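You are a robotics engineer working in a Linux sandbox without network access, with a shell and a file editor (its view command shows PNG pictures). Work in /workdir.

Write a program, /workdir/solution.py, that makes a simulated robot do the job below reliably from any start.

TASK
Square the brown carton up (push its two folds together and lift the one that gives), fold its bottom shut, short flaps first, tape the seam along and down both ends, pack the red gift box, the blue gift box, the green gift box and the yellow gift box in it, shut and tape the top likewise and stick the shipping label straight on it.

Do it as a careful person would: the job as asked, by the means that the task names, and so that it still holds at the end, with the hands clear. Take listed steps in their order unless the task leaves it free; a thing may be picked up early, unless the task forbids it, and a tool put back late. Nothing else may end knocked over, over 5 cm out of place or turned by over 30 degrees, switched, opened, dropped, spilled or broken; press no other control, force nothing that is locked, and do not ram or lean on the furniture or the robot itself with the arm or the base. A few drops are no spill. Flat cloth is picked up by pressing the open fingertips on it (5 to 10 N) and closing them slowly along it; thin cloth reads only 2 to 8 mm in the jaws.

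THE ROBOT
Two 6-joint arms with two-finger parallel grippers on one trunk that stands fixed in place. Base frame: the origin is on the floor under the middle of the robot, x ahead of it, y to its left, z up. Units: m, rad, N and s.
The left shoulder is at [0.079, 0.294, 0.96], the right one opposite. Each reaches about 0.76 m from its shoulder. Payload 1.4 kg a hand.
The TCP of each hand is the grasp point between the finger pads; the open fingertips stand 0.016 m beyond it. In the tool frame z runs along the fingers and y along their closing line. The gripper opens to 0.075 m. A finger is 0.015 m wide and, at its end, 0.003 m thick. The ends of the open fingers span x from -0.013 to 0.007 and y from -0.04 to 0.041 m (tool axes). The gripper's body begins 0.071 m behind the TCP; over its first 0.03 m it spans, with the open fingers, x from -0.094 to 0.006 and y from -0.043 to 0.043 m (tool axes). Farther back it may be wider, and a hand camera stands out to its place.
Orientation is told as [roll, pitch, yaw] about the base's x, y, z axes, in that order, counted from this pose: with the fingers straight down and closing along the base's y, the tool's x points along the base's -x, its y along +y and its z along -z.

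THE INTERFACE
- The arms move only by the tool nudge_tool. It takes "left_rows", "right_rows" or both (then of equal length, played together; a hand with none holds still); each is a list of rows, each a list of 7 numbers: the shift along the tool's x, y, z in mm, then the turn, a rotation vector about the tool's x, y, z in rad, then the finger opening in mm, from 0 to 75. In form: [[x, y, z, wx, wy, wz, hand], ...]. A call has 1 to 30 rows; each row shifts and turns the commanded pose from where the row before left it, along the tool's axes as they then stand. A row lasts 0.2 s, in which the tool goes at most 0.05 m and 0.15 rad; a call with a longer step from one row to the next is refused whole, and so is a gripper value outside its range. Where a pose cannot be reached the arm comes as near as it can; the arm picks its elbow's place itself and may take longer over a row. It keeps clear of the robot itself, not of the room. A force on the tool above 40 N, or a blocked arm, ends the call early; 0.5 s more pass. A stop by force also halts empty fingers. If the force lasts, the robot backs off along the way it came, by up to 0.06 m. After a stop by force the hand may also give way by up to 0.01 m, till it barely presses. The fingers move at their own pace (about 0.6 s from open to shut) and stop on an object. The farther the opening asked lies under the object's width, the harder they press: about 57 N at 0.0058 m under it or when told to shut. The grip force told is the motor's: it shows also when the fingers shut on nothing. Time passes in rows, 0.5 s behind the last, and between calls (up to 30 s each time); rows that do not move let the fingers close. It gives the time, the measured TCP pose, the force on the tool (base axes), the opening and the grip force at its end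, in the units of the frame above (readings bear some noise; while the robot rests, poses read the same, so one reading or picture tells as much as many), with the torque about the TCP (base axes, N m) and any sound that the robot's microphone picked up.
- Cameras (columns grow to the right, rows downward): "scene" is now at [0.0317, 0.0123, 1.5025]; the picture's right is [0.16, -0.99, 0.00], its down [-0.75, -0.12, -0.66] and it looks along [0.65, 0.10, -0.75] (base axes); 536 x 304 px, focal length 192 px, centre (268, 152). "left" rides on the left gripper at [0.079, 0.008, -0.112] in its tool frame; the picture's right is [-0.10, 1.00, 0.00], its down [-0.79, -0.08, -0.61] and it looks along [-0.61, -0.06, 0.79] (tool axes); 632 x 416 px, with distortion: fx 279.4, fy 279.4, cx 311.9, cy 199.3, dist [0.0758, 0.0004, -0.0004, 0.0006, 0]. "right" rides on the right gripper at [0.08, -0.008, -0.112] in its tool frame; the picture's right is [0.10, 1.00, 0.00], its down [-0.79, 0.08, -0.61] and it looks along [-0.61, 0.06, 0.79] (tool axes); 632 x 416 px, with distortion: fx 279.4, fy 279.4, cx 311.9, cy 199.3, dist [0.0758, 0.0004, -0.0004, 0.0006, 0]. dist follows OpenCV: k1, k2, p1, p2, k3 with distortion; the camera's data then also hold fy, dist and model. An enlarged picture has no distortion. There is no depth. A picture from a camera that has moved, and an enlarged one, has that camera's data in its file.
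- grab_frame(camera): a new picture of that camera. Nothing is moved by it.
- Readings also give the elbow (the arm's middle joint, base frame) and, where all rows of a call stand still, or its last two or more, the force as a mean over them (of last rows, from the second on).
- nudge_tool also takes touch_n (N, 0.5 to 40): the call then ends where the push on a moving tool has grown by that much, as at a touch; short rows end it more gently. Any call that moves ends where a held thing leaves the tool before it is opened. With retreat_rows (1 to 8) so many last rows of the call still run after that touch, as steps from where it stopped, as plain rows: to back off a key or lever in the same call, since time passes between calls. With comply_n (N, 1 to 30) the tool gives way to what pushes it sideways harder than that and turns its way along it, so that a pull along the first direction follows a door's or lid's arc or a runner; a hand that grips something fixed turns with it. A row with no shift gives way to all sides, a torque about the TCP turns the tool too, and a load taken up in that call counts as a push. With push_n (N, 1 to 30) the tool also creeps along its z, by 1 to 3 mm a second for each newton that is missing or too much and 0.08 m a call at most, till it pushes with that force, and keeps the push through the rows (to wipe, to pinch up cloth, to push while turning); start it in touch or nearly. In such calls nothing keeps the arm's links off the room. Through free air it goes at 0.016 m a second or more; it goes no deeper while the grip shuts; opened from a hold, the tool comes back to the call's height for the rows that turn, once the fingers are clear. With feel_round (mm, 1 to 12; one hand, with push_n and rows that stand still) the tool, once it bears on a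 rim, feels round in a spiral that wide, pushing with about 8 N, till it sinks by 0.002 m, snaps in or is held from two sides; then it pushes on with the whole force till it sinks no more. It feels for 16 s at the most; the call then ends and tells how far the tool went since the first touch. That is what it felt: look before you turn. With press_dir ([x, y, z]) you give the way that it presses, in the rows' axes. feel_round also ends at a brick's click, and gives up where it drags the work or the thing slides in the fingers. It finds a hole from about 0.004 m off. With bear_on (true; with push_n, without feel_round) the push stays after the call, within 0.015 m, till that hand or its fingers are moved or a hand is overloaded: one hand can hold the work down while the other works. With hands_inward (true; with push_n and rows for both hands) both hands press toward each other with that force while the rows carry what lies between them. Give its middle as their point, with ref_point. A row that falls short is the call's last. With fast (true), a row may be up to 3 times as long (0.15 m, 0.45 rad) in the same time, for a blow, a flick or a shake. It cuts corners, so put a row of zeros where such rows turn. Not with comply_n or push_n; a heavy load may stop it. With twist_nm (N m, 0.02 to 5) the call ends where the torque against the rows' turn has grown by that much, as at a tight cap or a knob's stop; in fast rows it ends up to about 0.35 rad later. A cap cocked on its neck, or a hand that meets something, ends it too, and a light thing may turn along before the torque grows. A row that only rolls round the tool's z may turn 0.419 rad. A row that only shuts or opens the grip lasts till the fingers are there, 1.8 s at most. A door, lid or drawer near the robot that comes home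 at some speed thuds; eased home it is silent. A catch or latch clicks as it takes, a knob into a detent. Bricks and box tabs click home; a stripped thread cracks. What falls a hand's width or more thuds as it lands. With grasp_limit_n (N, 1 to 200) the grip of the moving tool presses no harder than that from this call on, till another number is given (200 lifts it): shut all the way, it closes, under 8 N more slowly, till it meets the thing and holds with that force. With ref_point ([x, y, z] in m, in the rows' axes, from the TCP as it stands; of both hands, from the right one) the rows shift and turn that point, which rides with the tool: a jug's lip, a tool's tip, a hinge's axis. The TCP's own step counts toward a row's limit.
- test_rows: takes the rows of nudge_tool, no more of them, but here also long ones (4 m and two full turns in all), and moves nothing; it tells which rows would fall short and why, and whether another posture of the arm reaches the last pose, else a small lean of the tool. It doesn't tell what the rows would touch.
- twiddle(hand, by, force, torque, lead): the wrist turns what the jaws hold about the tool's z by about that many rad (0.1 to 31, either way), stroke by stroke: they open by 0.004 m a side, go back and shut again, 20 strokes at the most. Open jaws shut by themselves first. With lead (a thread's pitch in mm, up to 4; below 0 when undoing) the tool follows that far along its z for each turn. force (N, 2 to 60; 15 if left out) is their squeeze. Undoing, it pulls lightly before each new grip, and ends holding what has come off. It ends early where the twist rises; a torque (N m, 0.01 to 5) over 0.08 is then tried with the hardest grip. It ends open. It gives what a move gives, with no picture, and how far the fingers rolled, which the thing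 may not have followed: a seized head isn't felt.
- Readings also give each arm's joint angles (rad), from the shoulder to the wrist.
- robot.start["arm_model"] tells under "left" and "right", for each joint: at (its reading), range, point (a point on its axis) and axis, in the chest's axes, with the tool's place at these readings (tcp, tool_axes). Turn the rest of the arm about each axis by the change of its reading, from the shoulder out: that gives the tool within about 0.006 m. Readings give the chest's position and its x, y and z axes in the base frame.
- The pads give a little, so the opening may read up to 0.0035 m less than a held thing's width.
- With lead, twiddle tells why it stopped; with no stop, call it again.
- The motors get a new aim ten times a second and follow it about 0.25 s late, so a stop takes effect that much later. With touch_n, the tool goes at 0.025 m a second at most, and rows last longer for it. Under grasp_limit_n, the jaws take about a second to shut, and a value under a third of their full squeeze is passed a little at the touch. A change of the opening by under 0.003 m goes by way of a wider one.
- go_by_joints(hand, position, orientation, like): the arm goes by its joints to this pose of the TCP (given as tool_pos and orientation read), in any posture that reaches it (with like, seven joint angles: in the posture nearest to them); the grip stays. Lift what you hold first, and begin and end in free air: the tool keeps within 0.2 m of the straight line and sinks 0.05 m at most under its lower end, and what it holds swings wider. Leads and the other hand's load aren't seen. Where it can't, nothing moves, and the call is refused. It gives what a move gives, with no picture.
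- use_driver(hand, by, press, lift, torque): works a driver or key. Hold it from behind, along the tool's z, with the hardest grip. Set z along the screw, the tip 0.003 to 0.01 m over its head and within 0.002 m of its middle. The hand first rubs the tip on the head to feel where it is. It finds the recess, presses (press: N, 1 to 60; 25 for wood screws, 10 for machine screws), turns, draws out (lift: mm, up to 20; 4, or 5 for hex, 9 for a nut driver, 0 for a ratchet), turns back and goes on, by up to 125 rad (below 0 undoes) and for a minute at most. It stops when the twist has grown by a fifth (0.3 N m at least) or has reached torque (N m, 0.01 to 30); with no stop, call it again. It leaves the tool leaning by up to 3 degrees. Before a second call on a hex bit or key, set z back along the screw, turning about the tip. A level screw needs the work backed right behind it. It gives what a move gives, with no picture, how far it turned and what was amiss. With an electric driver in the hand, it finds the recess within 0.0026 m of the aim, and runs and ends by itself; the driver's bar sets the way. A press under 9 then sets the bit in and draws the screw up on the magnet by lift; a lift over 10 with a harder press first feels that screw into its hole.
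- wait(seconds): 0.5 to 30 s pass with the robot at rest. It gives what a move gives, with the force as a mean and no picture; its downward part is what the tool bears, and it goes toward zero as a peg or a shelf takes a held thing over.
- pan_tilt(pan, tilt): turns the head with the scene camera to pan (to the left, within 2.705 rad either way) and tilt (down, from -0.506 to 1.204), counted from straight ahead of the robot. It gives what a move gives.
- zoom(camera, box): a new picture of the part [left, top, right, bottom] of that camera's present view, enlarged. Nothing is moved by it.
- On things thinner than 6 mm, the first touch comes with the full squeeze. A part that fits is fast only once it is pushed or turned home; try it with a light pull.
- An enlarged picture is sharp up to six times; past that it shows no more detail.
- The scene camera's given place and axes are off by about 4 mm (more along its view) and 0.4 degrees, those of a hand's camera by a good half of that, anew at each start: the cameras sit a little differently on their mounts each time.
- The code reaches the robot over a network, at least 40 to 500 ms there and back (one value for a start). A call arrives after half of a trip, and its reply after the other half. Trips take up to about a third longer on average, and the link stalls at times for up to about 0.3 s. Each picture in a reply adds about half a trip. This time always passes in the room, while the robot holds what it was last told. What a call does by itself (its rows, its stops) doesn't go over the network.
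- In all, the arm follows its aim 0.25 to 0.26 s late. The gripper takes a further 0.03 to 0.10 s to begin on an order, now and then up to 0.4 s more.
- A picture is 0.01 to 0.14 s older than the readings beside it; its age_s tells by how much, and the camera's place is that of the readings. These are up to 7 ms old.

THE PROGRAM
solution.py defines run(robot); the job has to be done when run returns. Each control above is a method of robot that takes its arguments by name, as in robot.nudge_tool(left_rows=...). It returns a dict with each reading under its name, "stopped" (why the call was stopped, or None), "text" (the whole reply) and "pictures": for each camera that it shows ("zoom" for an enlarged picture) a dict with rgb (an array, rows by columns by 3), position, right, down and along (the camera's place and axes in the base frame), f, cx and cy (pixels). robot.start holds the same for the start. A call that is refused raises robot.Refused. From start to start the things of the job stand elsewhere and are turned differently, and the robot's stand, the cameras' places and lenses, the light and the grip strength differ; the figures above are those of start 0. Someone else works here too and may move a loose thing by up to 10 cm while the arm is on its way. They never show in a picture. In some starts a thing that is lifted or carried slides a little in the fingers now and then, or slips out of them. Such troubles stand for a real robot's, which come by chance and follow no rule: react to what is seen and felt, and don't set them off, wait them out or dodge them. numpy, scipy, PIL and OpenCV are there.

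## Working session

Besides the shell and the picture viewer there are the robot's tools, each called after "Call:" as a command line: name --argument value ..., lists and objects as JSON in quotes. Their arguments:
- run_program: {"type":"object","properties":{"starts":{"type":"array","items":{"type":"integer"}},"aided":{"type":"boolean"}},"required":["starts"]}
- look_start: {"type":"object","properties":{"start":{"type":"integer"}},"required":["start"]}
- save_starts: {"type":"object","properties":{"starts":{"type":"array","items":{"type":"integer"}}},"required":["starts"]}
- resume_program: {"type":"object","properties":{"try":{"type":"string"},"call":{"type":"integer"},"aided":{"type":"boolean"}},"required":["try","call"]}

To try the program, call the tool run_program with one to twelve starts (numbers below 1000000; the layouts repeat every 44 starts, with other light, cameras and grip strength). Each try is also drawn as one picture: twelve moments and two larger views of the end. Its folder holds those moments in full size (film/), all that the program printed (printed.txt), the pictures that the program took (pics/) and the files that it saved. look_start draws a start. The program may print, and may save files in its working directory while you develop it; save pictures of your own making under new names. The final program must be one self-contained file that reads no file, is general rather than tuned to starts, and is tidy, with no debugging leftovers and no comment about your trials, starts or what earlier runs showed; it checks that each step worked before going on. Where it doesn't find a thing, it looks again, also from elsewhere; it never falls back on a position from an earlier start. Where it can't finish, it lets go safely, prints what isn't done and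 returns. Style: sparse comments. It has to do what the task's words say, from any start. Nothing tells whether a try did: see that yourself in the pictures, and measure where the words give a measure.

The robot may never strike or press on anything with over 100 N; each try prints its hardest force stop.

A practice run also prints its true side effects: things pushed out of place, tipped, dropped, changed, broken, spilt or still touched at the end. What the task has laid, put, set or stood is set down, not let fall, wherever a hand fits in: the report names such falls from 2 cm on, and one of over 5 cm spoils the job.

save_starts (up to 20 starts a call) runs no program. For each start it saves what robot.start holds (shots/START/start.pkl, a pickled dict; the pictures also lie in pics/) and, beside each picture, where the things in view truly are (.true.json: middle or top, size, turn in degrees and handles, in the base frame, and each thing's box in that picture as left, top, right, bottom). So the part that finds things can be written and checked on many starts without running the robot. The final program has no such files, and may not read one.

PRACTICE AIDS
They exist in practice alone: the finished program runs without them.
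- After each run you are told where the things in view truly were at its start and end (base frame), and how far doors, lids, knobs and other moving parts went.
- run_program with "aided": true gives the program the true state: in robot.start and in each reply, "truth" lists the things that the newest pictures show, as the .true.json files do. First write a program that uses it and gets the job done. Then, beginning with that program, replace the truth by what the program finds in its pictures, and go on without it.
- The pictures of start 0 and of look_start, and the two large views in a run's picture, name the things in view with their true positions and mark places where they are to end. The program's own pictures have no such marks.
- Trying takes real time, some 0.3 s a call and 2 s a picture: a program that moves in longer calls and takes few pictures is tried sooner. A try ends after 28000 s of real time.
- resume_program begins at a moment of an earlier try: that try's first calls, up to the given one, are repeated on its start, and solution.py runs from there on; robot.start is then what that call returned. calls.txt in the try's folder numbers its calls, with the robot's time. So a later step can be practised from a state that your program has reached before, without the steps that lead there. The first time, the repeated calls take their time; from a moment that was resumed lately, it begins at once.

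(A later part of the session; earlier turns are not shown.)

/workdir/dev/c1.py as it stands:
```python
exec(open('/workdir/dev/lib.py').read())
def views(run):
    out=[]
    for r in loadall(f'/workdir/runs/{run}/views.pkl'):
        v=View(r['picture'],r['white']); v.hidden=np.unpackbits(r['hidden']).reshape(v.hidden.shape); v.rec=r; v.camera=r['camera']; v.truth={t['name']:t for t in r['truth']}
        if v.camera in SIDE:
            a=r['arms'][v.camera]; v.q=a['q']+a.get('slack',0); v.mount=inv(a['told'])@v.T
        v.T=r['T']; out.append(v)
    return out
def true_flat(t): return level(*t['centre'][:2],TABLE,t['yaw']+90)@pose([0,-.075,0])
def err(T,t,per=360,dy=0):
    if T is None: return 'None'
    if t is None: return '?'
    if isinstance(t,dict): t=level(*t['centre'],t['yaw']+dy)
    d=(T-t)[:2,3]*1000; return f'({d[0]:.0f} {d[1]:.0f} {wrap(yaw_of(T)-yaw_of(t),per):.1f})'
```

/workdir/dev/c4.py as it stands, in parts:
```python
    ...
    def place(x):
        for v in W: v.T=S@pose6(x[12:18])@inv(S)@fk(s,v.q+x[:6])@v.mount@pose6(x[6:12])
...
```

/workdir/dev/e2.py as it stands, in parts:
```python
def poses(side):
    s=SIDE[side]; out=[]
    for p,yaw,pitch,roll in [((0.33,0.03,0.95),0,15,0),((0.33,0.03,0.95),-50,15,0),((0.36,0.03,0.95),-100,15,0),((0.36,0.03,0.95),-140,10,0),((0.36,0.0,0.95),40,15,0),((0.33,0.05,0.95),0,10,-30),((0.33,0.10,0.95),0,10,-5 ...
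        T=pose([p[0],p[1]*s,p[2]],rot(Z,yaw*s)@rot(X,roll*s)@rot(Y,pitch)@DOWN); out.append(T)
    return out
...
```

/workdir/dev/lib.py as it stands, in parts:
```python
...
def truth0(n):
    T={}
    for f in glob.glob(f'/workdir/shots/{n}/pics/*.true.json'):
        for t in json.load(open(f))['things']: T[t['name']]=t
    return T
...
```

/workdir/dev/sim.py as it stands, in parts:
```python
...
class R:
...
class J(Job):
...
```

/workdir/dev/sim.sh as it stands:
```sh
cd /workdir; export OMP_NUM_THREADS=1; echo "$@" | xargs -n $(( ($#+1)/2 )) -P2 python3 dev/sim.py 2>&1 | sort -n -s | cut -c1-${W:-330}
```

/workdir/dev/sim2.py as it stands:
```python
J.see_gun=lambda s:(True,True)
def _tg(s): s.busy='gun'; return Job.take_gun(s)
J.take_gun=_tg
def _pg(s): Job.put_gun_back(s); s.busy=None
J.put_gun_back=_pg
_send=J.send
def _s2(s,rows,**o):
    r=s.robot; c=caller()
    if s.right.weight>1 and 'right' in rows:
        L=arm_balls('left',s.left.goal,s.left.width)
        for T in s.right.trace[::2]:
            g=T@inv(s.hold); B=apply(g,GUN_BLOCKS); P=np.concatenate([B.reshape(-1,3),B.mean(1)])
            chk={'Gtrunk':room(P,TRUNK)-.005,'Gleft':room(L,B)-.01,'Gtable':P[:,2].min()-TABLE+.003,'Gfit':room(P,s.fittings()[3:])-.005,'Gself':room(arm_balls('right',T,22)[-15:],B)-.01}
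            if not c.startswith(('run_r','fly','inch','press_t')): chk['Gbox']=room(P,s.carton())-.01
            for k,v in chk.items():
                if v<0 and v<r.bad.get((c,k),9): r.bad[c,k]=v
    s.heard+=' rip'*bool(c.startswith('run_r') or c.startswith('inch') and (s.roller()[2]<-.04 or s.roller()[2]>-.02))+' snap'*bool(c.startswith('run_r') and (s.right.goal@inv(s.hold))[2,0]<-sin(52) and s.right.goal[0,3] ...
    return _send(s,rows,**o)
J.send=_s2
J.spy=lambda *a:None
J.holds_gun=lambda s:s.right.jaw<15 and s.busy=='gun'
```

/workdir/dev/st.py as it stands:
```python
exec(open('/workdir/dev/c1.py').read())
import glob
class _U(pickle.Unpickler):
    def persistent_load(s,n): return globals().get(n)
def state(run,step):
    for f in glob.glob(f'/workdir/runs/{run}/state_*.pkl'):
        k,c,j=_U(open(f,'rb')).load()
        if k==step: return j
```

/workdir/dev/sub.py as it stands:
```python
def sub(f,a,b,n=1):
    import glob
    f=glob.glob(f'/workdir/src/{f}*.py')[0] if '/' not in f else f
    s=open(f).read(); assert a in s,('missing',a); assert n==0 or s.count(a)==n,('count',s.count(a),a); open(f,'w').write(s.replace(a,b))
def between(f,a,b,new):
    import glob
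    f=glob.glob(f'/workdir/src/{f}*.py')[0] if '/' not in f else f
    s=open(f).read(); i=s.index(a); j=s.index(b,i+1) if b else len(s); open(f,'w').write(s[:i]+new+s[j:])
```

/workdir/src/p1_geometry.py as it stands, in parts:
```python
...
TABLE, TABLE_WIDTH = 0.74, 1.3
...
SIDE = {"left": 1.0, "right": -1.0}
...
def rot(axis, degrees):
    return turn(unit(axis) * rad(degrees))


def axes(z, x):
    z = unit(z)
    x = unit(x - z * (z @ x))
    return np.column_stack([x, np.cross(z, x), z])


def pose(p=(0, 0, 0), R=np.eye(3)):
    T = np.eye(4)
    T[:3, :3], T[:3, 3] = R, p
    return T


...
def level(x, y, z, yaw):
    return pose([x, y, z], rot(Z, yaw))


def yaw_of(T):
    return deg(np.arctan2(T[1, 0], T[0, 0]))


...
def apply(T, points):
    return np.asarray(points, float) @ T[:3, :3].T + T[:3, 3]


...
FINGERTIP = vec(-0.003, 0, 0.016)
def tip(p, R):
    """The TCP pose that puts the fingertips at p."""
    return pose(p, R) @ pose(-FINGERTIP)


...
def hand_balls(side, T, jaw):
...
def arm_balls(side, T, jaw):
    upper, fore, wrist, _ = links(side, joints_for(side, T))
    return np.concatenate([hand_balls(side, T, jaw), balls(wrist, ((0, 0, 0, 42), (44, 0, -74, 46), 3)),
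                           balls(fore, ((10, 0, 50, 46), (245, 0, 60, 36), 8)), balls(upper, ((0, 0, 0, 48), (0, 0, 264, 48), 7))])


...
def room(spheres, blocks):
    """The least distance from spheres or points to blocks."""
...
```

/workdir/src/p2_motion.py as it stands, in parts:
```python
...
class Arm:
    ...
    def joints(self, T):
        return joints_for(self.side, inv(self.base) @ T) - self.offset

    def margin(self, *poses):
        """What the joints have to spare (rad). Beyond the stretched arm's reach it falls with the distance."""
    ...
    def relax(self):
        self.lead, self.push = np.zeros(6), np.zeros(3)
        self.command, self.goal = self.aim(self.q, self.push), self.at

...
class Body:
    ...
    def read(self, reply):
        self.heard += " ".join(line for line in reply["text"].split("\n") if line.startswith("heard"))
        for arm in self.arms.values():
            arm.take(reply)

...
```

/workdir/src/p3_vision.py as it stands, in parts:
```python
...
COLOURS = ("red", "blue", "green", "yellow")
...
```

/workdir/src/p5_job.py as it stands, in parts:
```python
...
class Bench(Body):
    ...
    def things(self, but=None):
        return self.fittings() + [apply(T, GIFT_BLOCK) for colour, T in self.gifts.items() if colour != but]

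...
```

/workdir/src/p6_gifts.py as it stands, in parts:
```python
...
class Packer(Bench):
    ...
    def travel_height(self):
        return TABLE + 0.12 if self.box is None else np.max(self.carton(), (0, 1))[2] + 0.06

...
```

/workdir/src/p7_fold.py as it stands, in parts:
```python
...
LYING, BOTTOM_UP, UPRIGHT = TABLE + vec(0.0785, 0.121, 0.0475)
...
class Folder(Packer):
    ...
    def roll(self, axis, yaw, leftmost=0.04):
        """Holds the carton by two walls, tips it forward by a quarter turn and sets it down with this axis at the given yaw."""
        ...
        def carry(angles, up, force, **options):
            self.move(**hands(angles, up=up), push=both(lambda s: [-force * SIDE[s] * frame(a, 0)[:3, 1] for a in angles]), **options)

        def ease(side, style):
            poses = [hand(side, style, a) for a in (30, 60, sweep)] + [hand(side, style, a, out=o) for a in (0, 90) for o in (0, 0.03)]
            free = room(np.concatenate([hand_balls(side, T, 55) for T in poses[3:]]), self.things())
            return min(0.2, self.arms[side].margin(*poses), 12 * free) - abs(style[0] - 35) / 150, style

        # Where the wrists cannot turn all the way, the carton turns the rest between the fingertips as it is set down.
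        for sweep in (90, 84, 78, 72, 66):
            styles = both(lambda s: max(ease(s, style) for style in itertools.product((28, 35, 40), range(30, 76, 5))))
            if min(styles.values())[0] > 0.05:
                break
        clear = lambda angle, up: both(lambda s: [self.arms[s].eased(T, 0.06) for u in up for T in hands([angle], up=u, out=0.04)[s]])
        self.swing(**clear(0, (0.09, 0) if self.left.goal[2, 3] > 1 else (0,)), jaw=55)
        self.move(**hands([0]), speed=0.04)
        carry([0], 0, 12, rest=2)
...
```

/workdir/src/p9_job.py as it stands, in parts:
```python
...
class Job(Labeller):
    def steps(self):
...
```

```bash
cd /workdir; cat > /tmp/d1.py <<'E'
import sys; sys.argv=['x']
src=open('/workdir/dev/sim.py').read().split("skip=os.environ")[0]
exec(src)
_mv=Body.move
def mv(s,left=None,right=None,**k):
    try: return _mv(s,left,right,**k)
    except Trouble:
        for T in [s.left.goal]+list(left): print(T[:3,3].round(3), s.left.joints(T).round(2), round(s.left.margin(T),3))
        raise
Body.move=mv
n=19
r=R(n); r.log=''; j=J(r); j.t=truth0(n)
print({c:(np.round(j.t[c+' gift box']['centre'],3),j.t[c+' gift box']['yaw']) for c in COLOURS})
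for name,step in j.steps():
    try: step()
    except Trouble as x: print(name,x,{c:(T[:2,3],yaw_of(T)) for c,T in j.gifts.items()}, j.travel_height()); break
E
python3 /tmp/d1.py
```

```text
{'red': (array([0.376, 0.362, 0.756]), 80.0), 'blue': (array([0.423, 0.517, 0.756]), -86.0), 'green': (array([0.584, 0.3  , 0.756]), 147.0), 'yellow': (array([0.56 , 0.471, 0.756]), -171.0)}
tape the bottom the tape does not take hold {'red': (array([0.376, 0.362]), np.float64(170.0)), 'blue': (array([0.423, 0.517]), np.float64(4.0)), 'green': (array([0.584, 0.3  ]), np.float64(-122.99999999999999)), 'yellow': (array([0.56 , 0.471]), np.float64(-81.0))} 0.96825
```

```bash
cd /workdir; sed -i 's/def mv(/def move(/; s/Body.move=mv/Body.move=move/' /tmp/d1.py; python3 /tmp/d1.py
```

```text
{'red': (array([0.376, 0.362, 0.756]), 80.0), 'blue': (array([0.423, 0.517, 0.756]), -86.0), 'green': (array([0.584, 0.3  , 0.756]), 147.0), 'yellow': (array([0.56 , 0.471, 0.756]), -171.0)}
[0.33 0.36 1.17] [-0.39 -0.52  1.74  0.91  1.24 -0.2 ] 0.622
[0.33 0.36 1.17] [-0.39 -0.52  1.74  0.91  1.24 -0.2 ] 0.622
[0.34  0.357 1.162] [-0.32 -0.48  1.72  0.92  1.29 -0.25] 0.614
[0.35  0.354 1.153] [-0.27 -0.43  1.71  0.93  1.33 -0.31] 0.605
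[0.361 0.35  1.145] [-0.23 -0.38  1.69  0.94  1.37 -0.36] 0.593
[0.371 0.347 1.136] [-0.19 -0.33  1.66  0.95  1.4  -0.42] 0.58
[0.381 0.344 1.128] [-0.15 -0.27  1.64  0.97  1.42 -0.49] 0.565
[0.391 0.341 1.12 ] [-0.12 -0.22  1.61  0.99  1.45 -0.55] 0.548
[0.402 0.338 1.111] [-0.09 -0.16  1.58  1.01  1.46 -0.62] 0.529
[0.412 0.335 1.103] [-0.06 -0.1   1.54  1.03  1.48 -0.68] 0.508
[0.422 0.331 1.094] [-0.04 -0.04  1.5   1.05  1.49 -0.75] 0.484
[0.432 0.328 1.086] [-0.02  0.02  1.46  1.08  1.51 -0.83] 0.457
[0.442 0.325 1.078] [ 0.    0.09  1.42  1.11  1.52 -0.9 ] 0.428
[0.453 0.322 1.069] [ 0.02  0.15  1.37  1.14  1.53 -0.98] 0.396
[0.463 0.319 1.061] [ 0.04  0.22  1.31  1.17  1.54 -1.05] 0.36
[0.473 0.315 1.052] [ 0.05  0.28  1.25  1.21  1.55 -1.13] 0.321
[0.483 0.312 1.044] [ 0.07  0.35  1.18  1.26  1.56 -1.21] 0.278
[0.494 0.309 1.035] [ 0.08  0.43  1.11  1.3   1.57 -1.3 ] 0.231
[0.504 0.306 1.027] [ 0.09  0.5   1.03  1.36  1.59 -1.38] 0.178
[0.514 0.303 1.019] [ 0.1   0.58  0.93  1.42  1.6  -1.47] 0.117
[0.524 0.3   1.01 ] [ 0.11  0.67  0.82  1.49  1.61 -1.55] 0.047
[0.534 0.296 1.002] [ 0.12  0.78  0.67  1.58  1.62 -1.64] -0.041
[0.545 0.293 0.993] [ 0.13  0.93  0.43  1.71  1.64 -1.73] -0.179
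[0.555 0.29  0.985] [ 0.14  1.05  0.24  1.82  1.66 -1.82] -0.289
[0.565 0.287 0.977] [ 0.14  1.08  0.24  1.84  1.67 -1.91] -0.303
[0.575 0.284 0.968] [ 0.15  1.11  0.24  1.85  1.69 -2.  ] -0.317
[0.575 0.284 0.948] [ 0.15  1.14  0.24  1.82  1.69 -2.  ] -0.283
[0.575 0.284 0.927] [ 0.15  1.18  0.24  1.78  1.69 -2.  ] -0.247
[0.575 0.284 0.907] [ 0.15  1.21  0.24  1.75  1.69 -2.  ] -0.211
[0.575 0.284 0.886] [ 0.15  1.15  0.44  1.61  1.69 -2.  ] -0.071
[0.575 0.284 0.866] [ 0.15  1.11  0.61  1.48  1.69 -2.  ] 0.053
[0.575 0.284 0.845] [ 0.15  1.1   0.71  1.39  1.69 -2.  ] 0.06
pack the green gift box the left hand cannot reach its work {'green': (array([0.584, 0.3  ]), np.float64(-122.99999999999999)), 'yellow': (array([0.56 , 0.471]), np.float64(-81.0))} 0.9682499999999998
```

```bash
cd /workdir; cat dev/sub.py; cat > /tmp/e.py <<'E'
exec(open('/workdir/dev/sub.py').read())
between('p2','''        for angle in sorted(range(-70, 41, 2), key=abs):''','''    def relax(self):''','''        best, most = T, -np.inf
        for angle in sorted(range(-70, 41, 2), key=abs):
            other = tip(apply(T, FINGERTIP), rot(across, angle) @ T[:3, :3])
            if (margin := self.margin(other)) > spare:
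                return other
            if margin > most + 0.005:
                best, most = other, margin
        return best

''')
E
python3 /tmp/e.py; sed -n '/def eased/,/def give/p' src/p2_motion.py; W=700 bash dev/sim.sh $(seq 0 19)
```

```text
def sub(f,a,b,n=1):
    import glob
    f=glob.glob(f'/workdir/src/{f}*.py')[0] if '/' not in f else f
    s=open(f).read(); assert a in s,('missing',a); assert n==0 or s.count(a)==n,('count',s.count(a),a); open(f,'w').write(s.replace(a,b))
def between(f,a,b,new):
    import glob
    f=glob.glob(f'/workdir/src/{f}*.py')[0] if '/' not in f else f
    s=open(f).read(); i=s.index(a); j=s.index(b,i+1) if b else len(s); open(f,'w').write(s[:i]+new+s[j:])
    def eased(self, T, spare=0.1):
        """The pose itself, or the least pitched one with the same fingertip place that the arm can take."""
        across = turn(-SIDE[self.side] * self.joints(T)[0] * Z) @ Y
        best, most = T, -np.inf
        for angle in sorted(range(-70, 41, 2), key=abs):
            other = tip(apply(T, FINGERTIP), rot(across, angle) @ T[:3, :3])
            if (margin := self.margin(other)) > spare:
                return other
            if margin > most + 0.005:
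                best, most = other, margin
        return best

    def relax(self):
        self.lead, self.push = np.zeros(6), np.zeros(3)
        self.command, self.goal = self.aim(self.q, self.push), self.at

    def give(self, q, push):
0 [ 0.42 -0.07] rg []rbgy 1024s 384c cpu9  take_label:34/rfeeder-8 take_label:37/rfeeder2
1 [ 0.42 -0.07] gyr []rbgy 1058s 394c cpu10  take_label:34/rfeeder-8 take_label:37/rfeeder2
2 [ 0.42 -0.  ] bgr []rbgy 1028s 384c cpu9  take_label:34/rfeeder-7 take_label:37/rfeeder3
3 [ 0.42 -0.07] y ['green']Grybgrbgy 1134s 426c cpu11  start_long_flap:233/arms11 take_label:34/rfeeder-8 take_label:37/rfeeder2
4 [ 0.42 -0.07] ryb []rbgy 1082s 404c cpu9  park:31/wall-25 take_label:34/rfeeder-8 take_label:37/rfeeder2
5 [ 0.42 -0.06] grBb []rbgy 1072s 398c cpu10  take_label:34/rfeeder-8 take_label:37/rfeeder2
6 [ 0.42 -0.07] bry []rbgy 1076s 400c cpu10  park:31/wall-74 take_label:34/rfeeder-8 take_label:37/rfeeder2
7 [0.42 0.01] ybr []rbgy 1044s 394c cpu9  take_label:34/rfeeder-8 take_label:37/rfeeder2
8 [ 0.42 -0.01] rb []rbgy 1007s 372c cpu9  take_label:34/rfeeder-8 take_label:37/rfeeder2
9 [ 0.42 -0.07] yrg []rbgy 1049s 395c cpu9  take_label:34/rfeeder-8 take_label:37/rfeeder2
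10 [ 0.42 -0.07] yr []rbgy 1035s 386c cpu9  park:31/wall-105 take_label:34/rfeeder-8 take_label:37/rfeeder2
11 [0.37 0.08] gbry [] 188s 75c cpu4 roll: the left hand cannot reach its work ['turn_bottom_up:133', 'roll:120', 'swing:213'] 
12 [ 0.42 -0.07] yg []rbgy 1039s 387c cpu10  park:31/wall-96 take_label:34/rfeeder-8 take_label:37/rfeeder2
13 [ 0.42 -0.07] ygr []rbgy 1055s 392c cpu10  take_label:34/rfeeder-8 take_label:37/rfeeder2
14 [ 0.42 -0.07] yr []rbgy 1025s 384c cpu10  take_label:34/rfeeder-8 take_label:37/rfeeder2
15 [ 0.42 -0.07] yrGg []rbgy 1079s 399c cpu10  take_label:34/rfeeder-8 take_label:37/rfeeder2
16 [0.39 0.09] ybrg [] 210s 88c cpu2 roll: the left hand cannot reach its work ['turn_bottom_up:133', 'roll:120', 'swing:213'] park:31/wall-116 raise_fold:48/rgun2
17 [ 0.42 -0.07] gbry []rbgy 1094s 415c cpu9  park:31/wall-39 take_label:34/rfeeder-8 take_label:37/rfeeder2
18 [ 0.42 -0.07] byr ['green']rbGggy 1111s 418c cpu15  park:31/wall-58 start_long_flap:233/arms11 take_label:34/rfeeder-7 take_label:37/rfeeder3
19 [ 0.42 -0.07]  []rbgy 973s 362c cpu9  take_label:34/rfeeder-8 take_label:37/rfeeder2
```

```bash
cd /workdir; sed -i 's/^n=19/n=int(os.environ["N"])/' /tmp/d1.py; N=11 python3 /tmp/d1.py | tail -32; cat > /tmp/d2.py <<'E'
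import sys; sys.argv=['x']
exec(open('/workdir/dev/sim.py').read().split("skip=os.environ")[0])
_mv=Body.move
def move(s,left=None,right=None,**k):
    if left is not None and not isinstance(left,np.ndarray):
        w=[s.wall-max(arm_balls('left',T,75)@[0,1,0,1]) for T in left]
        if min(w)<-.02:
            print(name,s.wall,[f.name for f in traceback.extract_stack()][-6:])
            for T,x in zip(left,w): print(T[:3,3].round(3), s.left.joints(T).round(2), round(s.left.margin(T),3),round(x,3))
            sys.exit()
    return _mv(s,left,right,**k)
Body.move=move
n=int(os.environ["N"])
r=R(n); r.log=''; j=J(r); j.t=truth0(n)
for name,step in j.steps(): step()
E
N=10 python3 /tmp/d2.py
```

```text
{'red': (array([0.342, 0.477, 0.756]), 157.0), 'blue': (array([0.198, 0.501, 0.756]), 155.0), 'green': (array([0.359, 0.362, 0.756]), 118.0), 'yellow': (array([0.518, 0.314, 0.756]), 89.0)}
[0.33 0.36 1.17] [-0.39 -0.52  1.74  0.91  1.24 -0.2 ] 0.622
[0.332 0.358 1.157] [-0.37 -0.5   1.75  0.93  1.22 -0.3 ] 0.602
[0.334 0.356 1.143] [-0.36 -0.48  1.77  0.95  1.2  -0.4 ] 0.585
[0.336 0.353 1.13 ] [-0.35 -0.46  1.79  0.96  1.17 -0.5 ] 0.571
[0.338 0.351 1.116] [-0.35 -0.44  1.81  0.97  1.14 -0.61] 0.56
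[0.339 0.349 1.103] [-0.34 -0.42  1.83  0.98  1.11 -0.71] 0.551
[0.341 0.347 1.09 ] [-0.34 -0.4   1.86  0.99  1.08 -0.81] 0.545
[0.343 0.344 1.076] [-0.34 -0.38  1.89  1.    1.04 -0.92] 0.54
[0.345 0.342 1.063] [-0.35 -0.36  1.91  1.    1.   -1.03] 0.536
[0.347 0.34  1.049] [-0.35 -0.33  1.94  1.    0.97 -1.14] 0.534
[0.349 0.338 1.036] [-0.36 -0.31  1.97  1.    0.93 -1.25] 0.533
[0.351 0.336 1.023] [-0.37 -0.28  2.    1.    0.89 -1.36] 0.534
[0.353 0.333 1.009] [-0.38 -0.25  2.03  1.    0.85 -1.47] 0.535
[0.355 0.331 0.996] [-0.39 -0.21  2.05  1.    0.81 -1.59] 0.467
[0.357 0.329 0.982] [-0.4  -0.17  2.08  0.99  0.77 -1.71] 0.348
[0.358 0.327 0.969] [-0.41 -0.13  2.1   0.99  0.73 -1.83] 0.227
[0.36  0.324 0.956] [-0.42 -0.08  2.13  0.99  0.7  -1.95] 0.104
[0.362 0.322 0.942] [-0.44 -0.03  2.15  0.98  0.66 -2.08] -0.02
[0.364 0.32  0.929] [-0.45  0.03  2.17  0.97  0.63 -2.2 ] -0.145
[0.366 0.318 0.915] [-0.46  0.09  2.18  0.96  0.59 -2.33] -0.27
[0.366 0.318 0.9  ] [-0.46  0.12  2.22  0.9   0.59 -2.33] -0.27
[0.365 0.317 0.886] [-0.46  0.08  2.34  0.71  0.59 -2.33] -0.27
[0.367 0.318 0.87 ] [-0.46  0.33  2.09  1.02  0.59 -2.33] -0.27
[0.365 0.317 0.856] [-0.46  0.17  2.39  0.57  0.59 -2.33] -0.27
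[0.366 0.318 0.84 ] [-0.46  0.27  2.32  0.64  0.59 -2.33] -0.27
[0.366 0.318 0.825] [-0.46  0.32  2.34  0.57  0.59 -2.33] -0.27
stand it bottom up the left hand cannot reach its work {'red': (array([0.28, 0.52]), np.float64(0.0)), 'blue': (array([0.445, 0.445]), np.float64(0.0)), 'green': (array([0.55 , 0.505]), np.float64(-90.0)), 'yellow': (array([0.31 , 0.415]), np.float64(0.0))} 0.9570000000000001
find the things 0.48 ['<module>', 'survey', 'park', 'hop', 'swing', 'move']
[0.221 0.507 0.952] [-0.78  0.1   1.84  1.22  1.59 -0.77] 0.316 -0.105
[0.228 0.405 0.966] [-0.46 -0.18  2.04  1.23  1.58 -0.43] 0.303 0.012
[0.236 0.407 0.981] [-0.46 -0.22  2.01  1.23  1.58 -0.42] 0.304 0.012
[0.243 0.409 0.995] [-0.46 -0.26  1.97  1.23  1.57 -0.41] 0.309 0.012
[0.25 0.41 1.01] [-0.46 -0.29  1.94  1.22  1.55 -0.41] 0.317 0.012
[0.257 0.411 1.025] [-0.46 -0.32  1.91  1.21  1.53 -0.4 ] 0.328 0.012
[0.265 0.412 1.039] [-0.47 -0.34  1.88  1.19  1.51 -0.4 ] 0.342 0.012
[0.272 0.412 1.054] [-0.48 -0.37  1.85  1.18  1.48 -0.4 ] 0.36 0.012
[0.279 0.412 1.068] [-0.49 -0.39  1.83  1.15  1.44 -0.4 ] 0.38 0.012
[0.286 0.412 1.083] [-0.5  -0.4   1.8   1.13  1.4  -0.39] 0.403 0.012
[0.294 0.409 1.097] [-0.51 -0.42  1.78  1.11  1.36 -0.38] 0.428 0.014
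[0.301 0.399 1.112] [-0.48 -0.45  1.77  1.08  1.34 -0.35] 0.457 0.023
[0.308 0.389 1.126] [-0.46 -0.47  1.76  1.04  1.31 -0.31] 0.491 0.031
[0.315 0.38  1.141] [-0.43 -0.49  1.75  1.01  1.29 -0.27] 0.53 0.04
[0.323 0.37  1.155] [-0.41 -0.51  1.74  0.96  1.27 -0.24] 0.573 0.048
[0.33 0.36 1.17] [-0.39 -0.52  1.74  0.91  1.24 -0.2 ] 0.622 0.055
[0.33 0.36 1.17] [-0.39 -0.52  1.74  0.91  1.24 -0.2 ] 0.622 0.055
```

```bash
cd /workdir; cat dev/k18.py; cat > /tmp/d3.py <<'E'
import sys; sys.argv=['x']
s=open('/workdir/dev/c1.py').read(); print(s[:600])
E
python3 /tmp/d3.py; diff <(sed -n '/def roll/,/def turn_bottom/p' src_bak_047/p7_fold.py) <(sed -n '/def roll/,/def turn_bottom/p' src/p7_fold.py)
```

```text
# roll feasibility by box place
exec(open('/workdir/dev/st.py').read())
import inspect,textwrap
src=open('/workdir/src/p7_fold.py').read(); src=src[src.index('    def roll('):src.index('        clear = lambda angle')]
src=re.sub(r'itertools.product\(\(.*?\), range\(.*?\)\)','itertools.product(LEANS,SWINGS)',src)
exec(textwrap.dedent(src)+'    return sweep,styles\n')
LEANS=eval(sys.argv[1]); SWINGS=eval(sys.argv[2])
j=state('053_start15',9)
for a in j.arms.values(): a.offset[:]=0; a.base=np.eye(4)
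for yaw in (8,16,24):
    o=[]
    for x in (.34,.36,.38,.40):
        j.box=level(x,-.02,.861,yaw); sw,st=roll(j,1,95)
        o.append(f'x{x} s{sw} '+' '.join(f'{v[0]:.2f}{v[1]}' for v in st.values()).replace(', ','/'))
    print(yaw,*o,sep=' | ',flush=True)
exec(open('/workdir/dev/lib.py').read())
def views(run):
    out=[]
    for r in loadall(f'/workdir/runs/{run}/views.pkl'):
        v=View(r['picture'],r['white']); v.hidden=np.unpackbits(r['hidden']).reshape(v.hidden.shape); v.rec=r; v.camera=r['camera']; v.truth={t['name']:t for t in r['truth']}
        if v.camera in SIDE:
            a=r['arms'][v.camera]; v.q=a['q']+a.get('slack',0); v.mount=inv(a['told'])@v.T
        v.T=r['T']; out.append(v)
    return out
def true_flat(t): return level(*t['centre'][:2],TABLE,t['yaw']+90)@pose([0,-.075,0])
def err(T,t,per=360,dy=0):
    if T is None: re
1c1
<     def roll(self, axis, yaw):
---
>     def roll(self, axis, yaw, leftmost=0.04):
7c7
<         end = level(*self.stand(), 0, yaw - 90)
---
>         end = level(self.place[0, 3], min(self.place[1, 3] + 0.05, leftmost), 0, yaw - 90)
26c26,27
<             return min(0.2, self.arms[side].margin(*poses)) - (style[0] - 35) / 400, style
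---
>             free = room(np.concatenate([hand_balls(side, T, 55) for T in poses[3:]]), self.things())
>             return min(0.2, self.arms[side].margin(*poses), 12 * free) - abs(style[0] - 35) / 150, style
30c31
<             styles = both(lambda s: max(ease(s, style) for style in itertools.product((35, 42, 50, 58), range(30, 76, 5))))
---
>             styles = both(lambda s: max(ease(s, style) for style in itertools.product((28, 35, 40), range(30, 76, 5))))
45,47d45
< 
<     def stand(self):
<         return np.minimum(self.place[:2, 3] + [0, 0.05], [1, 0.04])
```

```bash
cd /workdir; cat > dev/k20.py <<'E'
# roll styles in the dry run: margin / free per style
import sys; N=list(map(int,sys.argv[1:])); sys.argv=['x']
exec(open('/workdir/dev/sim.py').read().split("skip=os.environ")[0])
import textwrap
src=open('/workdir/src/p7_fold.py').read(); src=src[src.index('    def roll('):src.index('        # Where the wrists')]
src=src.replace("return min(0.2, self.arms[side].margin(*poses), 12 * free) - abs(style[0] - 35) / 150, style","return self.arms[side].margin(*poses), free,[round(room(hand_balls(side, T, 55), self.things())*1000) for T in poses[3:]]")
exec(textwrap.dedent(src)+'''    for sweep in (90,66):
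        for side in SIDE:
            for lean in (28,35,40):
                print(sweep,side,lean,' '.join('%d:%.2f/%d'%(sw,e[0],e[1]*1000) for sw in range(30,76,5) for e in [ease(side,(lean,sw))]),ease(side,(lean,50))[2])
''')
for n in N:
    r=R(n); r.log=''; j=J(r); j.t=truth0(n)
    for name,step in j.steps()[:3]: step()
    print(j.box[:3,3],j.gun[:3,3],yaw_of(j.gun),j.label[:3,3])
    roll(j,0,90)
E
python3 dev/k20.py 11 16
```

```text
[0.37   0.15   0.8185] [ 0.48  -0.48   0.769] 10.0 [ 0.555 -0.182  0.815]
90 left 28 30:-0.63/26 35:-0.70/27 40:-0.78/27 45:-0.87/29 50:-0.96/30 55:-1.07/30 60:-0.97/26 65:-0.87/23 70:-0.96/20 75:-1.06/15 [30, 30, 85, 67]
90 left 35 30:-0.46/43 35:-0.42/43 40:-0.47/43 45:-0.52/43 50:-0.58/41 55:-0.64/37 60:-0.69/32 65:-0.75/29 70:-0.81/25 75:-0.86/20 [44, 41, 99, 84]
90 left 40 30:-0.49/53 35:-0.39/52 40:-0.29/51 45:-0.31/50 50:-0.34/46 55:-0.36/42 60:-0.37/37 65:-0.38/33 70:-0.35/30 75:-0.29/24 [50, 47, 110, 97]
90 right 28 30:-0.20/55 35:-0.08/60 40:0.04/65 45:0.16/68 50:0.18/71 55:0.06/74 60:-0.06/78 65:-0.17/82 70:-0.29/86 75:-0.39/91 [103, 94, 79, 71]
90 right 35 30:-0.30/56 35:-0.18/61 40:-0.06/65 45:0.07/68 50:0.19/72 55:0.17/76 60:0.03/81 65:-0.10/86 70:-0.23/91 75:-0.35/96 [118, 109, 80, 72]
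90 right 40 30:-0.38/56 35:-0.25/61 40:-0.12/65 45:0.01/69 50:0.13/73 55:0.25/78 60:0.11/83 65:-0.04/89 70:-0.18/94 75:-0.31/100 [130, 121, 81, 74]
66 left 28 30:-0.63/26 35:-0.70/27 40:-0.78/27 45:-0.87/29 50:-0.96/30 55:-1.07/30 60:-0.97/26 65:-0.87/23 70:-0.96/20 75:-1.06/15 [30, 30, 86, 69]
66 left 35 30:-0.37/43 35:-0.42/43 40:-0.47/43 45:-0.52/43 50:-0.58/41 55:-0.64/37 60:-0.69/32 65:-0.75/29 70:-0.81/25 75:-0.86/20 [44, 41, 102, 87]
66 left 40 30:-0.21/53 35:-0.24/52 40:-0.28/51 45:-0.31/50 50:-0.34/46 55:-0.36/42 60:-0.37/37 65:-0.38/33 70:-0.35/30 75:-0.29/24 [50, 47, 114, 101]
66 right 28 30:0.36/73 35:0.38/77 40:0.40/81 45:0.30/85 50:0.18/90 55:0.06/93 60:-0.06/93 65:-0.17/93 70:-0.29/93 75:-0.39/92 [103, 94, 97, 90]
66 right 35 30:0.28/75 35:0.40/80 40:0.47/85 45:0.44/90 50:0.30/95 55:0.17/99 60:0.03/100 65:-0.10/101 70:-0.23/101 75:-0.35/102 [118, 109, 99, 96]
66 right 40 30:0.23/77 35:0.35/82 40:0.47/88 45:0.45/93 50:0.40/99 55:0.25/104 60:0.11/105 65:-0.04/107 70:-0.18/109 75:-0.31/111 [130, 121, 102, 99]
[0.39   0.16   0.8185] [ 0.493 -0.259  0.769] 25.000000000000004 [ 0.717 -0.185  0.815]
90 left 28 30:-0.62/48 35:-0.69/43 40:-0.77/39 45:-0.85/34 50:-0.95/29 55:-1.05/25 60:-1.01/20 65:-0.87/16 70:-0.94/13 75:-1.03/9 [47, 30, 90, 73]
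90 left 35 30:-0.57/53 35:-0.46/51 40:-0.47/46 45:-0.51/41 50:-0.56/36 55:-0.61/31 60:-0.66/27 65:-0.71/22 70:-0.75/18 75:-0.78/14 [53, 37, 105, 91]
90 left 40 30:-0.63/60 35:-0.50/56 40:-0.38/51 45:-0.30/46 50:-0.33/41 55:-0.35/36 60:-0.36/31 65:-0.35/26 70:-0.32/22 75:-0.25/19 [55, 41, 117, 104]
90 right 28 30:-0.31/46 35:-0.18/50 40:-0.05/53 45:0.08/58 50:0.20/58 55:0.15/56 60:0.03/55 65:-0.08/54 70:-0.19/53 75:-0.29/52 [86, 60, 58, 60]
90 right 35 30:-0.43/50 35:-0.29/54 40:-0.15/59 45:-0.02/60 50:0.11/61 55:0.24/61 60:0.11/62 65:-0.01/62 70:-0.14/63 75:-0.25/64 [95, 70, 61, 69]
90 right 40 30:-0.53/54 35:-0.37/58 40:-0.22/62 45:-0.09/63 50:0.05/65 55:0.18/67 60:0.18/69 65:0.04/70 70:-0.09/72 75:-0.22/74 [104, 81, 66, 72]
66 left 28 30:-0.62/48 35:-0.69/43 40:-0.77/39 45:-0.85/34 50:-0.95/29 55:-1.05/25 60:-1.01/20 65:-0.87/16 70:-0.94/13 75:-1.03/9 [47, 30, 92, 76]
66 left 35 30:-0.37/53 35:-0.42/51 40:-0.47/46 45:-0.51/41 50:-0.56/36 55:-0.61/31 60:-0.66/27 65:-0.71/22 70:-0.75/18 75:-0.78/14 [53, 37, 108, 94]
66 left 40 30:-0.21/60 35:-0.25/56 40:-0.28/51 45:-0.30/46 50:-0.33/41 55:-0.35/36 60:-0.36/31 65:-0.35/26 70:-0.32/22 75:-0.25/19 [55, 41, 120, 108]
66 right 28 30:0.30/57 35:0.38/55 40:0.40/54 45:0.38/53 50:0.26/52 55:0.15/52 60:0.03/51 65:-0.08/51 70:-0.19/50 75:-0.29/50 [86, 60, 53, 58]
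66 right 35 30:0.21/61 35:0.33/62 40:0.46/62 45:0.50/63 50:0.37/64 55:0.24/64 60:0.11/65 65:-0.01/66 70:-0.14/67 75:-0.25/68 [95, 70, 64, 72]
66 right 40 30:0.15/67 35:0.28/68 40:0.40/70 45:0.53/72 50:0.46/73 55:0.32/75 60:0.18/76 65:0.04/78 70:-0.09/79 75:-0.22/80 [104, 81, 74, 80]
```

```bash
cd /workdir; cat > /tmp/k.py <<'E'
import sys; sys.argv=['x','(28,35,40)','range(30,76,5)']
exec(open('/workdir/dev/k18.py').read().split("j=state")[0])
j=state('053_start15',3)
for a in j.arms.values(): a.offset[:]=0; a.base=np.eye(4)
for x in (.37,.40,.43):
    o=[]
    for y in (0,.03,.05,.07,.09,.11):
        j.place=level(x,y-.07,TABLE,0); j.box=j.place@pose([0, 0.07, LYING - TABLE], axes(-X, Y)); j.gifts={}; sw,st=roll(j,0,90)
        o.append(f'y{y} s{sw} '+' '.join(f'{v[0]:.2f}{v[1]}' for v in list(st.values())[:1]).replace(', ','/'))
    print(x,*o,sep=' | ',flush=True)
E
python3 /tmp/k.py; grep -i -h "leant" runs/051_start16/*.txt | cut -c1-400 | head; ls runs/051_start16 | head -40 | tr '\n' ' '; grep "^==" runs/051_start16/notes.txt
```

```text
0.37 | y0 s90 0.13(28/50) | y0.03 s90 0.12(35/55) | y0.05 s90 0.07(28/60) | y0.07 s90 0.11(35/60) | y0.09 s90 0.07(35/60) | y0.11 s66 0.02(40/60)
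0.4 | y0 s84 0.20(35/55) | y0.03 s90 0.09(28/60) | y0.05 s90 0.07(35/60) | y0.07 s90 0.08(28/65) | y0.09 s90 0.14(35/65) | y0.11 s90 0.11(40/65)
0.43 | y0 s84 0.17(35/60) | y0.03 s84 0.18(35/60) | y0.05 s90 0.08(35/65) | y0.07 s90 0.05(35/65) | y0.09 s90 0.05(35/65) | y0.11 s90 0.15(35/70)
   > the left forearm leant on something, up to 4 N
   > the left forearm leant on something, up to 8 N
   > the left forearm leant on something, up to 6 N
calls.txt film film.png moves.pkl notes.txt pics printed.txt solution.py state_102.80_0.331.pkl state_1029.40_0.390.pkl state_1063.30_0.332.pkl state_1089.80_0.331.pkl state_1161.60_0.394.pkl state_216.90_0.329.pkl state_351.40_0.330.pkl state_374.90_0.401.pkl state_409.00_0.330.pkl state_433.90_0.330.pkl state_506.10_0.394.pkl state_759.10_0.331.pkl state_781.50_0.331.pkl state_835.40_0.331.pkl state_861.20_0.331.pkl state_900.30_0.382.pkl state_944.80_0.394.pkl state_987.70_0.382.pkl views.pkl == 0 find the things @0 0s
== 1 make room @67 103s
== 2 square the carton @127 217s
== 3 stand it bottom up @189 351s
== 4 fold the bottom's short flaps @199 375s
== 5 turn the bottom's seam toward the robot @212 409s
== 6 fold the bottom's long flaps @223 434s
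== 7 tape the bottom @249 506s
== 8 put the tape gun back after the bottom @380 759s
== 9 turn the carton over @390 782s
== 10 turn it across @412 835s
== 11 pack the red gift box @423 861s
== 12 pack the blue gift box @443 900s
== 13 pack the green gift box @465 945s
== 14 pack the yellow gift box @486 988s
== 15 fold the top's short flaps @507 1029s
== 16 turn the top's seam toward the robot @520 1063s
== 17 fold the top's long flaps @531 1090s
== 18 tape the top @557 1162s
```

```bash
cd /workdir; grep -n -A1 "leant" runs/051_start16/notes.txt | cut -c1-260; grep -l "leant" runs/05*/notes.txt; python3 - <<'E'
exec(open('/workdir/dev/st.py').read())
j=state('051_start16',3); print(j.wall,j.front,j.place[:2,3])
E
```

```text
432:   > the left forearm leant on something, up to 4 N
433- #502 stow:1103 l(359 49 776) e(8 -2 2) F(0 -1 -1) w56 r(65 40 0)t0 b(63 -32 1)t0 g(-32 35 0)t5 y(-27 -32 11)t11 B(390 42 788) y90 t0 w89 b[90 90 90 90]
--
499:   > the left forearm leant on something, up to 8 N
500- #579 park:875 l(350 359 1162) e(5 -1 -3) F(0 -1 -2) w75 B(398 5 787) y22 t0 w89 b[- - 90 -] t[88 88 52 53]
--
562:   > the left forearm leant on something, up to 6 N
563- #647 park:875 l(350 361 1162) e(4 1 -3) F(0 -0 -2) w75 B(397 5 787) y22 t0 w89 b[- - 90 -] t[88 88 53 53]
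runs/051_start16/notes.txt
runs/053_start10/notes.txt
runs/053_start16/notes.txt
runs/053_start17/notes.txt
runs/054_start6/notes.txt
0.6360000000000001 0.2415252077671376 [0.4  0.09]
```

```bash
cd /workdir; grep -n -B1 -A1 "leant" runs/053_start1[067]/notes.txt runs/054_start6/notes.txt | cut -c1-250; sed -n '428,433p;495,500p' runs/051_start16/notes.txt | cut -c1-200
```

```text
runs/053_start10/notes.txt-385- #453 stow:1119 l(369 44 778) e(4 -2 4) F(-0 -0 -2) w56 r(56 15 0)t0 b(64 -43 14)t39 g(-27 30 -1)t4 y(-30 -35 10)t12 B(416 40 788) y98 t0 w91 b[90 90 90 90] t[- - -1 15]
runs/053_start10/notes.txt:386:   > the left forearm leant on something, up to 4 N
runs/053_start10/notes.txt-387- #454 stow:1124 l(369 45 778) e(5 -1 4) F(-0 1 0) w62 r(56 16 0)t0 b(64 -42 14)t38 g(-27 42 0)t4 y(-28 -34 -1)t4 B(414 39 788) y98 t0 w91 b[90 90 90 90] t[- - -1 14]
--
runs/053_start16/notes.txt-225- #277 withdraw:1771 l(393 -11 977) e(2 1 -2) F(1 1 -2) w75 B(367 -10 861) y14 t180 w89 b[88 88 52 53]
runs/053_start16/notes.txt:226:   > the left forearm leant on something, up to 5 N
runs/053_start16/notes.txt-227- #278 park:891 l(346 360 1165) e(1 -0 1) F(1 -1 -2) w75 B(367 -10 861) y15 t180 w89 b[88 88 52 53]
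--
runs/053_start16/notes.txt-287- #343 withdraw:1771 l(359 -20 978) e(2 1 -2) F(-0 1 -2) w75 B(338 -22 861) y13 t180 w92 b[89 89 52 53]
runs/053_start16/notes.txt:288:   > the left forearm leant on something, up to 5 N
runs/053_start16/notes.txt-289- #344 park:891 l(347 361 1163) e(1 1 -2) F(0 -3 -2) w75 B(338 -22 861) y13 t180 w92 b[89 89 52 53]
--
runs/053_start16/notes.txt-350- #410 withdraw:1771 l(329 -30 977) e(1 0 -3) F(1 1 -2) w75 B(304 -29 861) y10 t180 w92 b[89 89 53 53]
runs/053_start16/notes.txt:351:   > the left forearm leant on something, up to 6 N
runs/053_start16/notes.txt-352- #411 park:891 l(347 361 1162) e(2 1 -3) F(-0 -1 -2) w75 B(304 -30 861) y10 t180 w92 b[89 89 53 53]
--
runs/053_start17/notes.txt-432- #500 stow:1118 l(363 72 811) e(2 2 -3) F(-0 1 -1) w56 r(59 36 0)t0 b(60 -42 0)t0 g(-25 21 0)t4 y(-33 -41 49)t14 B(411 59 788) y91 t0 w90 b[90 90 90 90] t[- -1 -2 12]
runs/053_start17/notes.txt:433:   > the left forearm leant on something, up to 5 N
runs/053_start17/notes.txt-434- #501 stow:1119 l(368 69 783) e(6 -1 9) F(1 -2 -0) w56 r(59 37 0)t0 b(60 -42 0)t0 g(-25 21 -1)t4 y(-30 -39 19)t13 B(412 59 788) y91 t0 w90 b[90 90 90 90] t[- -1 -2 12]
runs/053_start17/notes.txt:435:   > the left forearm leant on something, up to 5 N
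runs/053_start17/notes.txt-436- #502 stow:1124 l(368 69 783) e(6 -1 9) F(-1 1 0) w62 r(59 37 0)t0 b(60 -42 0)t0 g(-25 34 0)t4 y(-28 -38 0)t4 B(408 58 788) y90 t0 w90 b[90 90 90 90] t[- -1 -1 13]
--
runs/054_start6/notes.txt-371- #436 stow:1118 l(371 50 812) e(2 1 -2) F(1 -1 -3) w56 r(64 41 0)t0 b(57 -33 0)t0 g(-25 30 -1)t4 y(-26 -36 51)t12 B(408 32 787) y90 t0 w89 b[90 90 90 90] t[- 8 -1 0]
runs/054_start6/notes.txt:372:   > the left forearm leant on something, up to 5 N
runs/054_start6/notes.txt-373- #437 stow:1119 l(374 47 778) e(5 -1 4) F(0 -0 -1) w56 r(64 41 0)t0 b(58 -33 0)t0 g(-25 31 -1)t4 y(-23 -33 17)t11 B(409 32 788) y90 t0 w89 b[90 90 90 90] t[- 8 -2 -]
runs/054_start6/notes.txt:374:   > the left forearm leant on something, up to 4 N
runs/054_start6/notes.txt-375- #438 stow:1124 l(374 47 778) e(5 -2 4) F(2 -1 -0) w62 r(65 42 0)t0 b(62 -34 0)t0 g(-27 41 -1)t4 y(-24 -31 -1)t4 B(405 32 787) y89 t0 w89 b[90 90 90 90] t[- 8 -1 -]
 #497 pick:1025 l(329 512 800) e(6 -2 -9) F(-0 0 -3) w56 B(390 42 787) y90 t0 w89 b[- 90 - -]
 #498 stow:1097 l(395 50 952) e(4 -0 -4) F(-1 1 -1) w56 r(65 40 0)t0 b(62 -32 0)t0 g(-32 35 0)t5 y(-29 3 186)t8 B(390 42 787) y90 t0 w89 b[- - 90 90]
 #500 stow:1100 l(382 52 840) e(3 2 -6) F(-1 1 0) w56 r(65 40 0)t0 b(62 -32 0)t0 g(-32 35 0)t5 y(-30 -10 76)t4 B(390 42 787) y90 t0 w89 b[- 90 90 90]
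 #501 stow:1102 l(355 53 810) e(4 2 -4) F(0 -0 -2) w56 r(65 41 0)t0 b(62 -31 0)t0 g(-32 35 0)t5 y(-32 -37 45)t12 B(390 42 788) y90 t0 w89 b[90 90 90 90]
   > the left forearm leant on something, up to 4 N
 #502 stow:1103 l(359 49 776) e(8 -2 2) F(0 -1 -1) w56 r(65 40 0)t0 b(63 -32 1)t0 g(-32 35 0)t5 y(-27 -32 11)t11 B(390 42 788) y90 t0 w89 b[90 90 90 90]
FAILED tape the top Trouble('the tape has parted early') tape_seam:1580 tape_far_end:1538 need_tape:1524
 #576 fly_roller:1528 (-123 0 82) p47 d(0 0) T(-129 3 80) B(398 5 787) y22 t0 w89 b[- - 90 90] t[90 90 88 90] snap
 #577 withdraw:1706 l(421 -4 852) e(12 -9 11) F(0 0 5) w75 B(398 5 787) y22 t0 w89 b[- - 90 90] t[89 89 80 76]
 #578 withdraw:1709 l(395 13 888) e(7 -1 -1) F(2 -0 -1) w75 B(398 5 787) y22 t0 w89 b[90 - 90 -] t[88 88 52 53]
   > the left forearm leant on something, up to 8 N
 #579 park:875 l(350 359 1162) e(5 -1 -3) F(0 -1 -2) w75 B(398 5 787) y22 t0 w89 b[- - 90 -] t[88 88 52 53]
```

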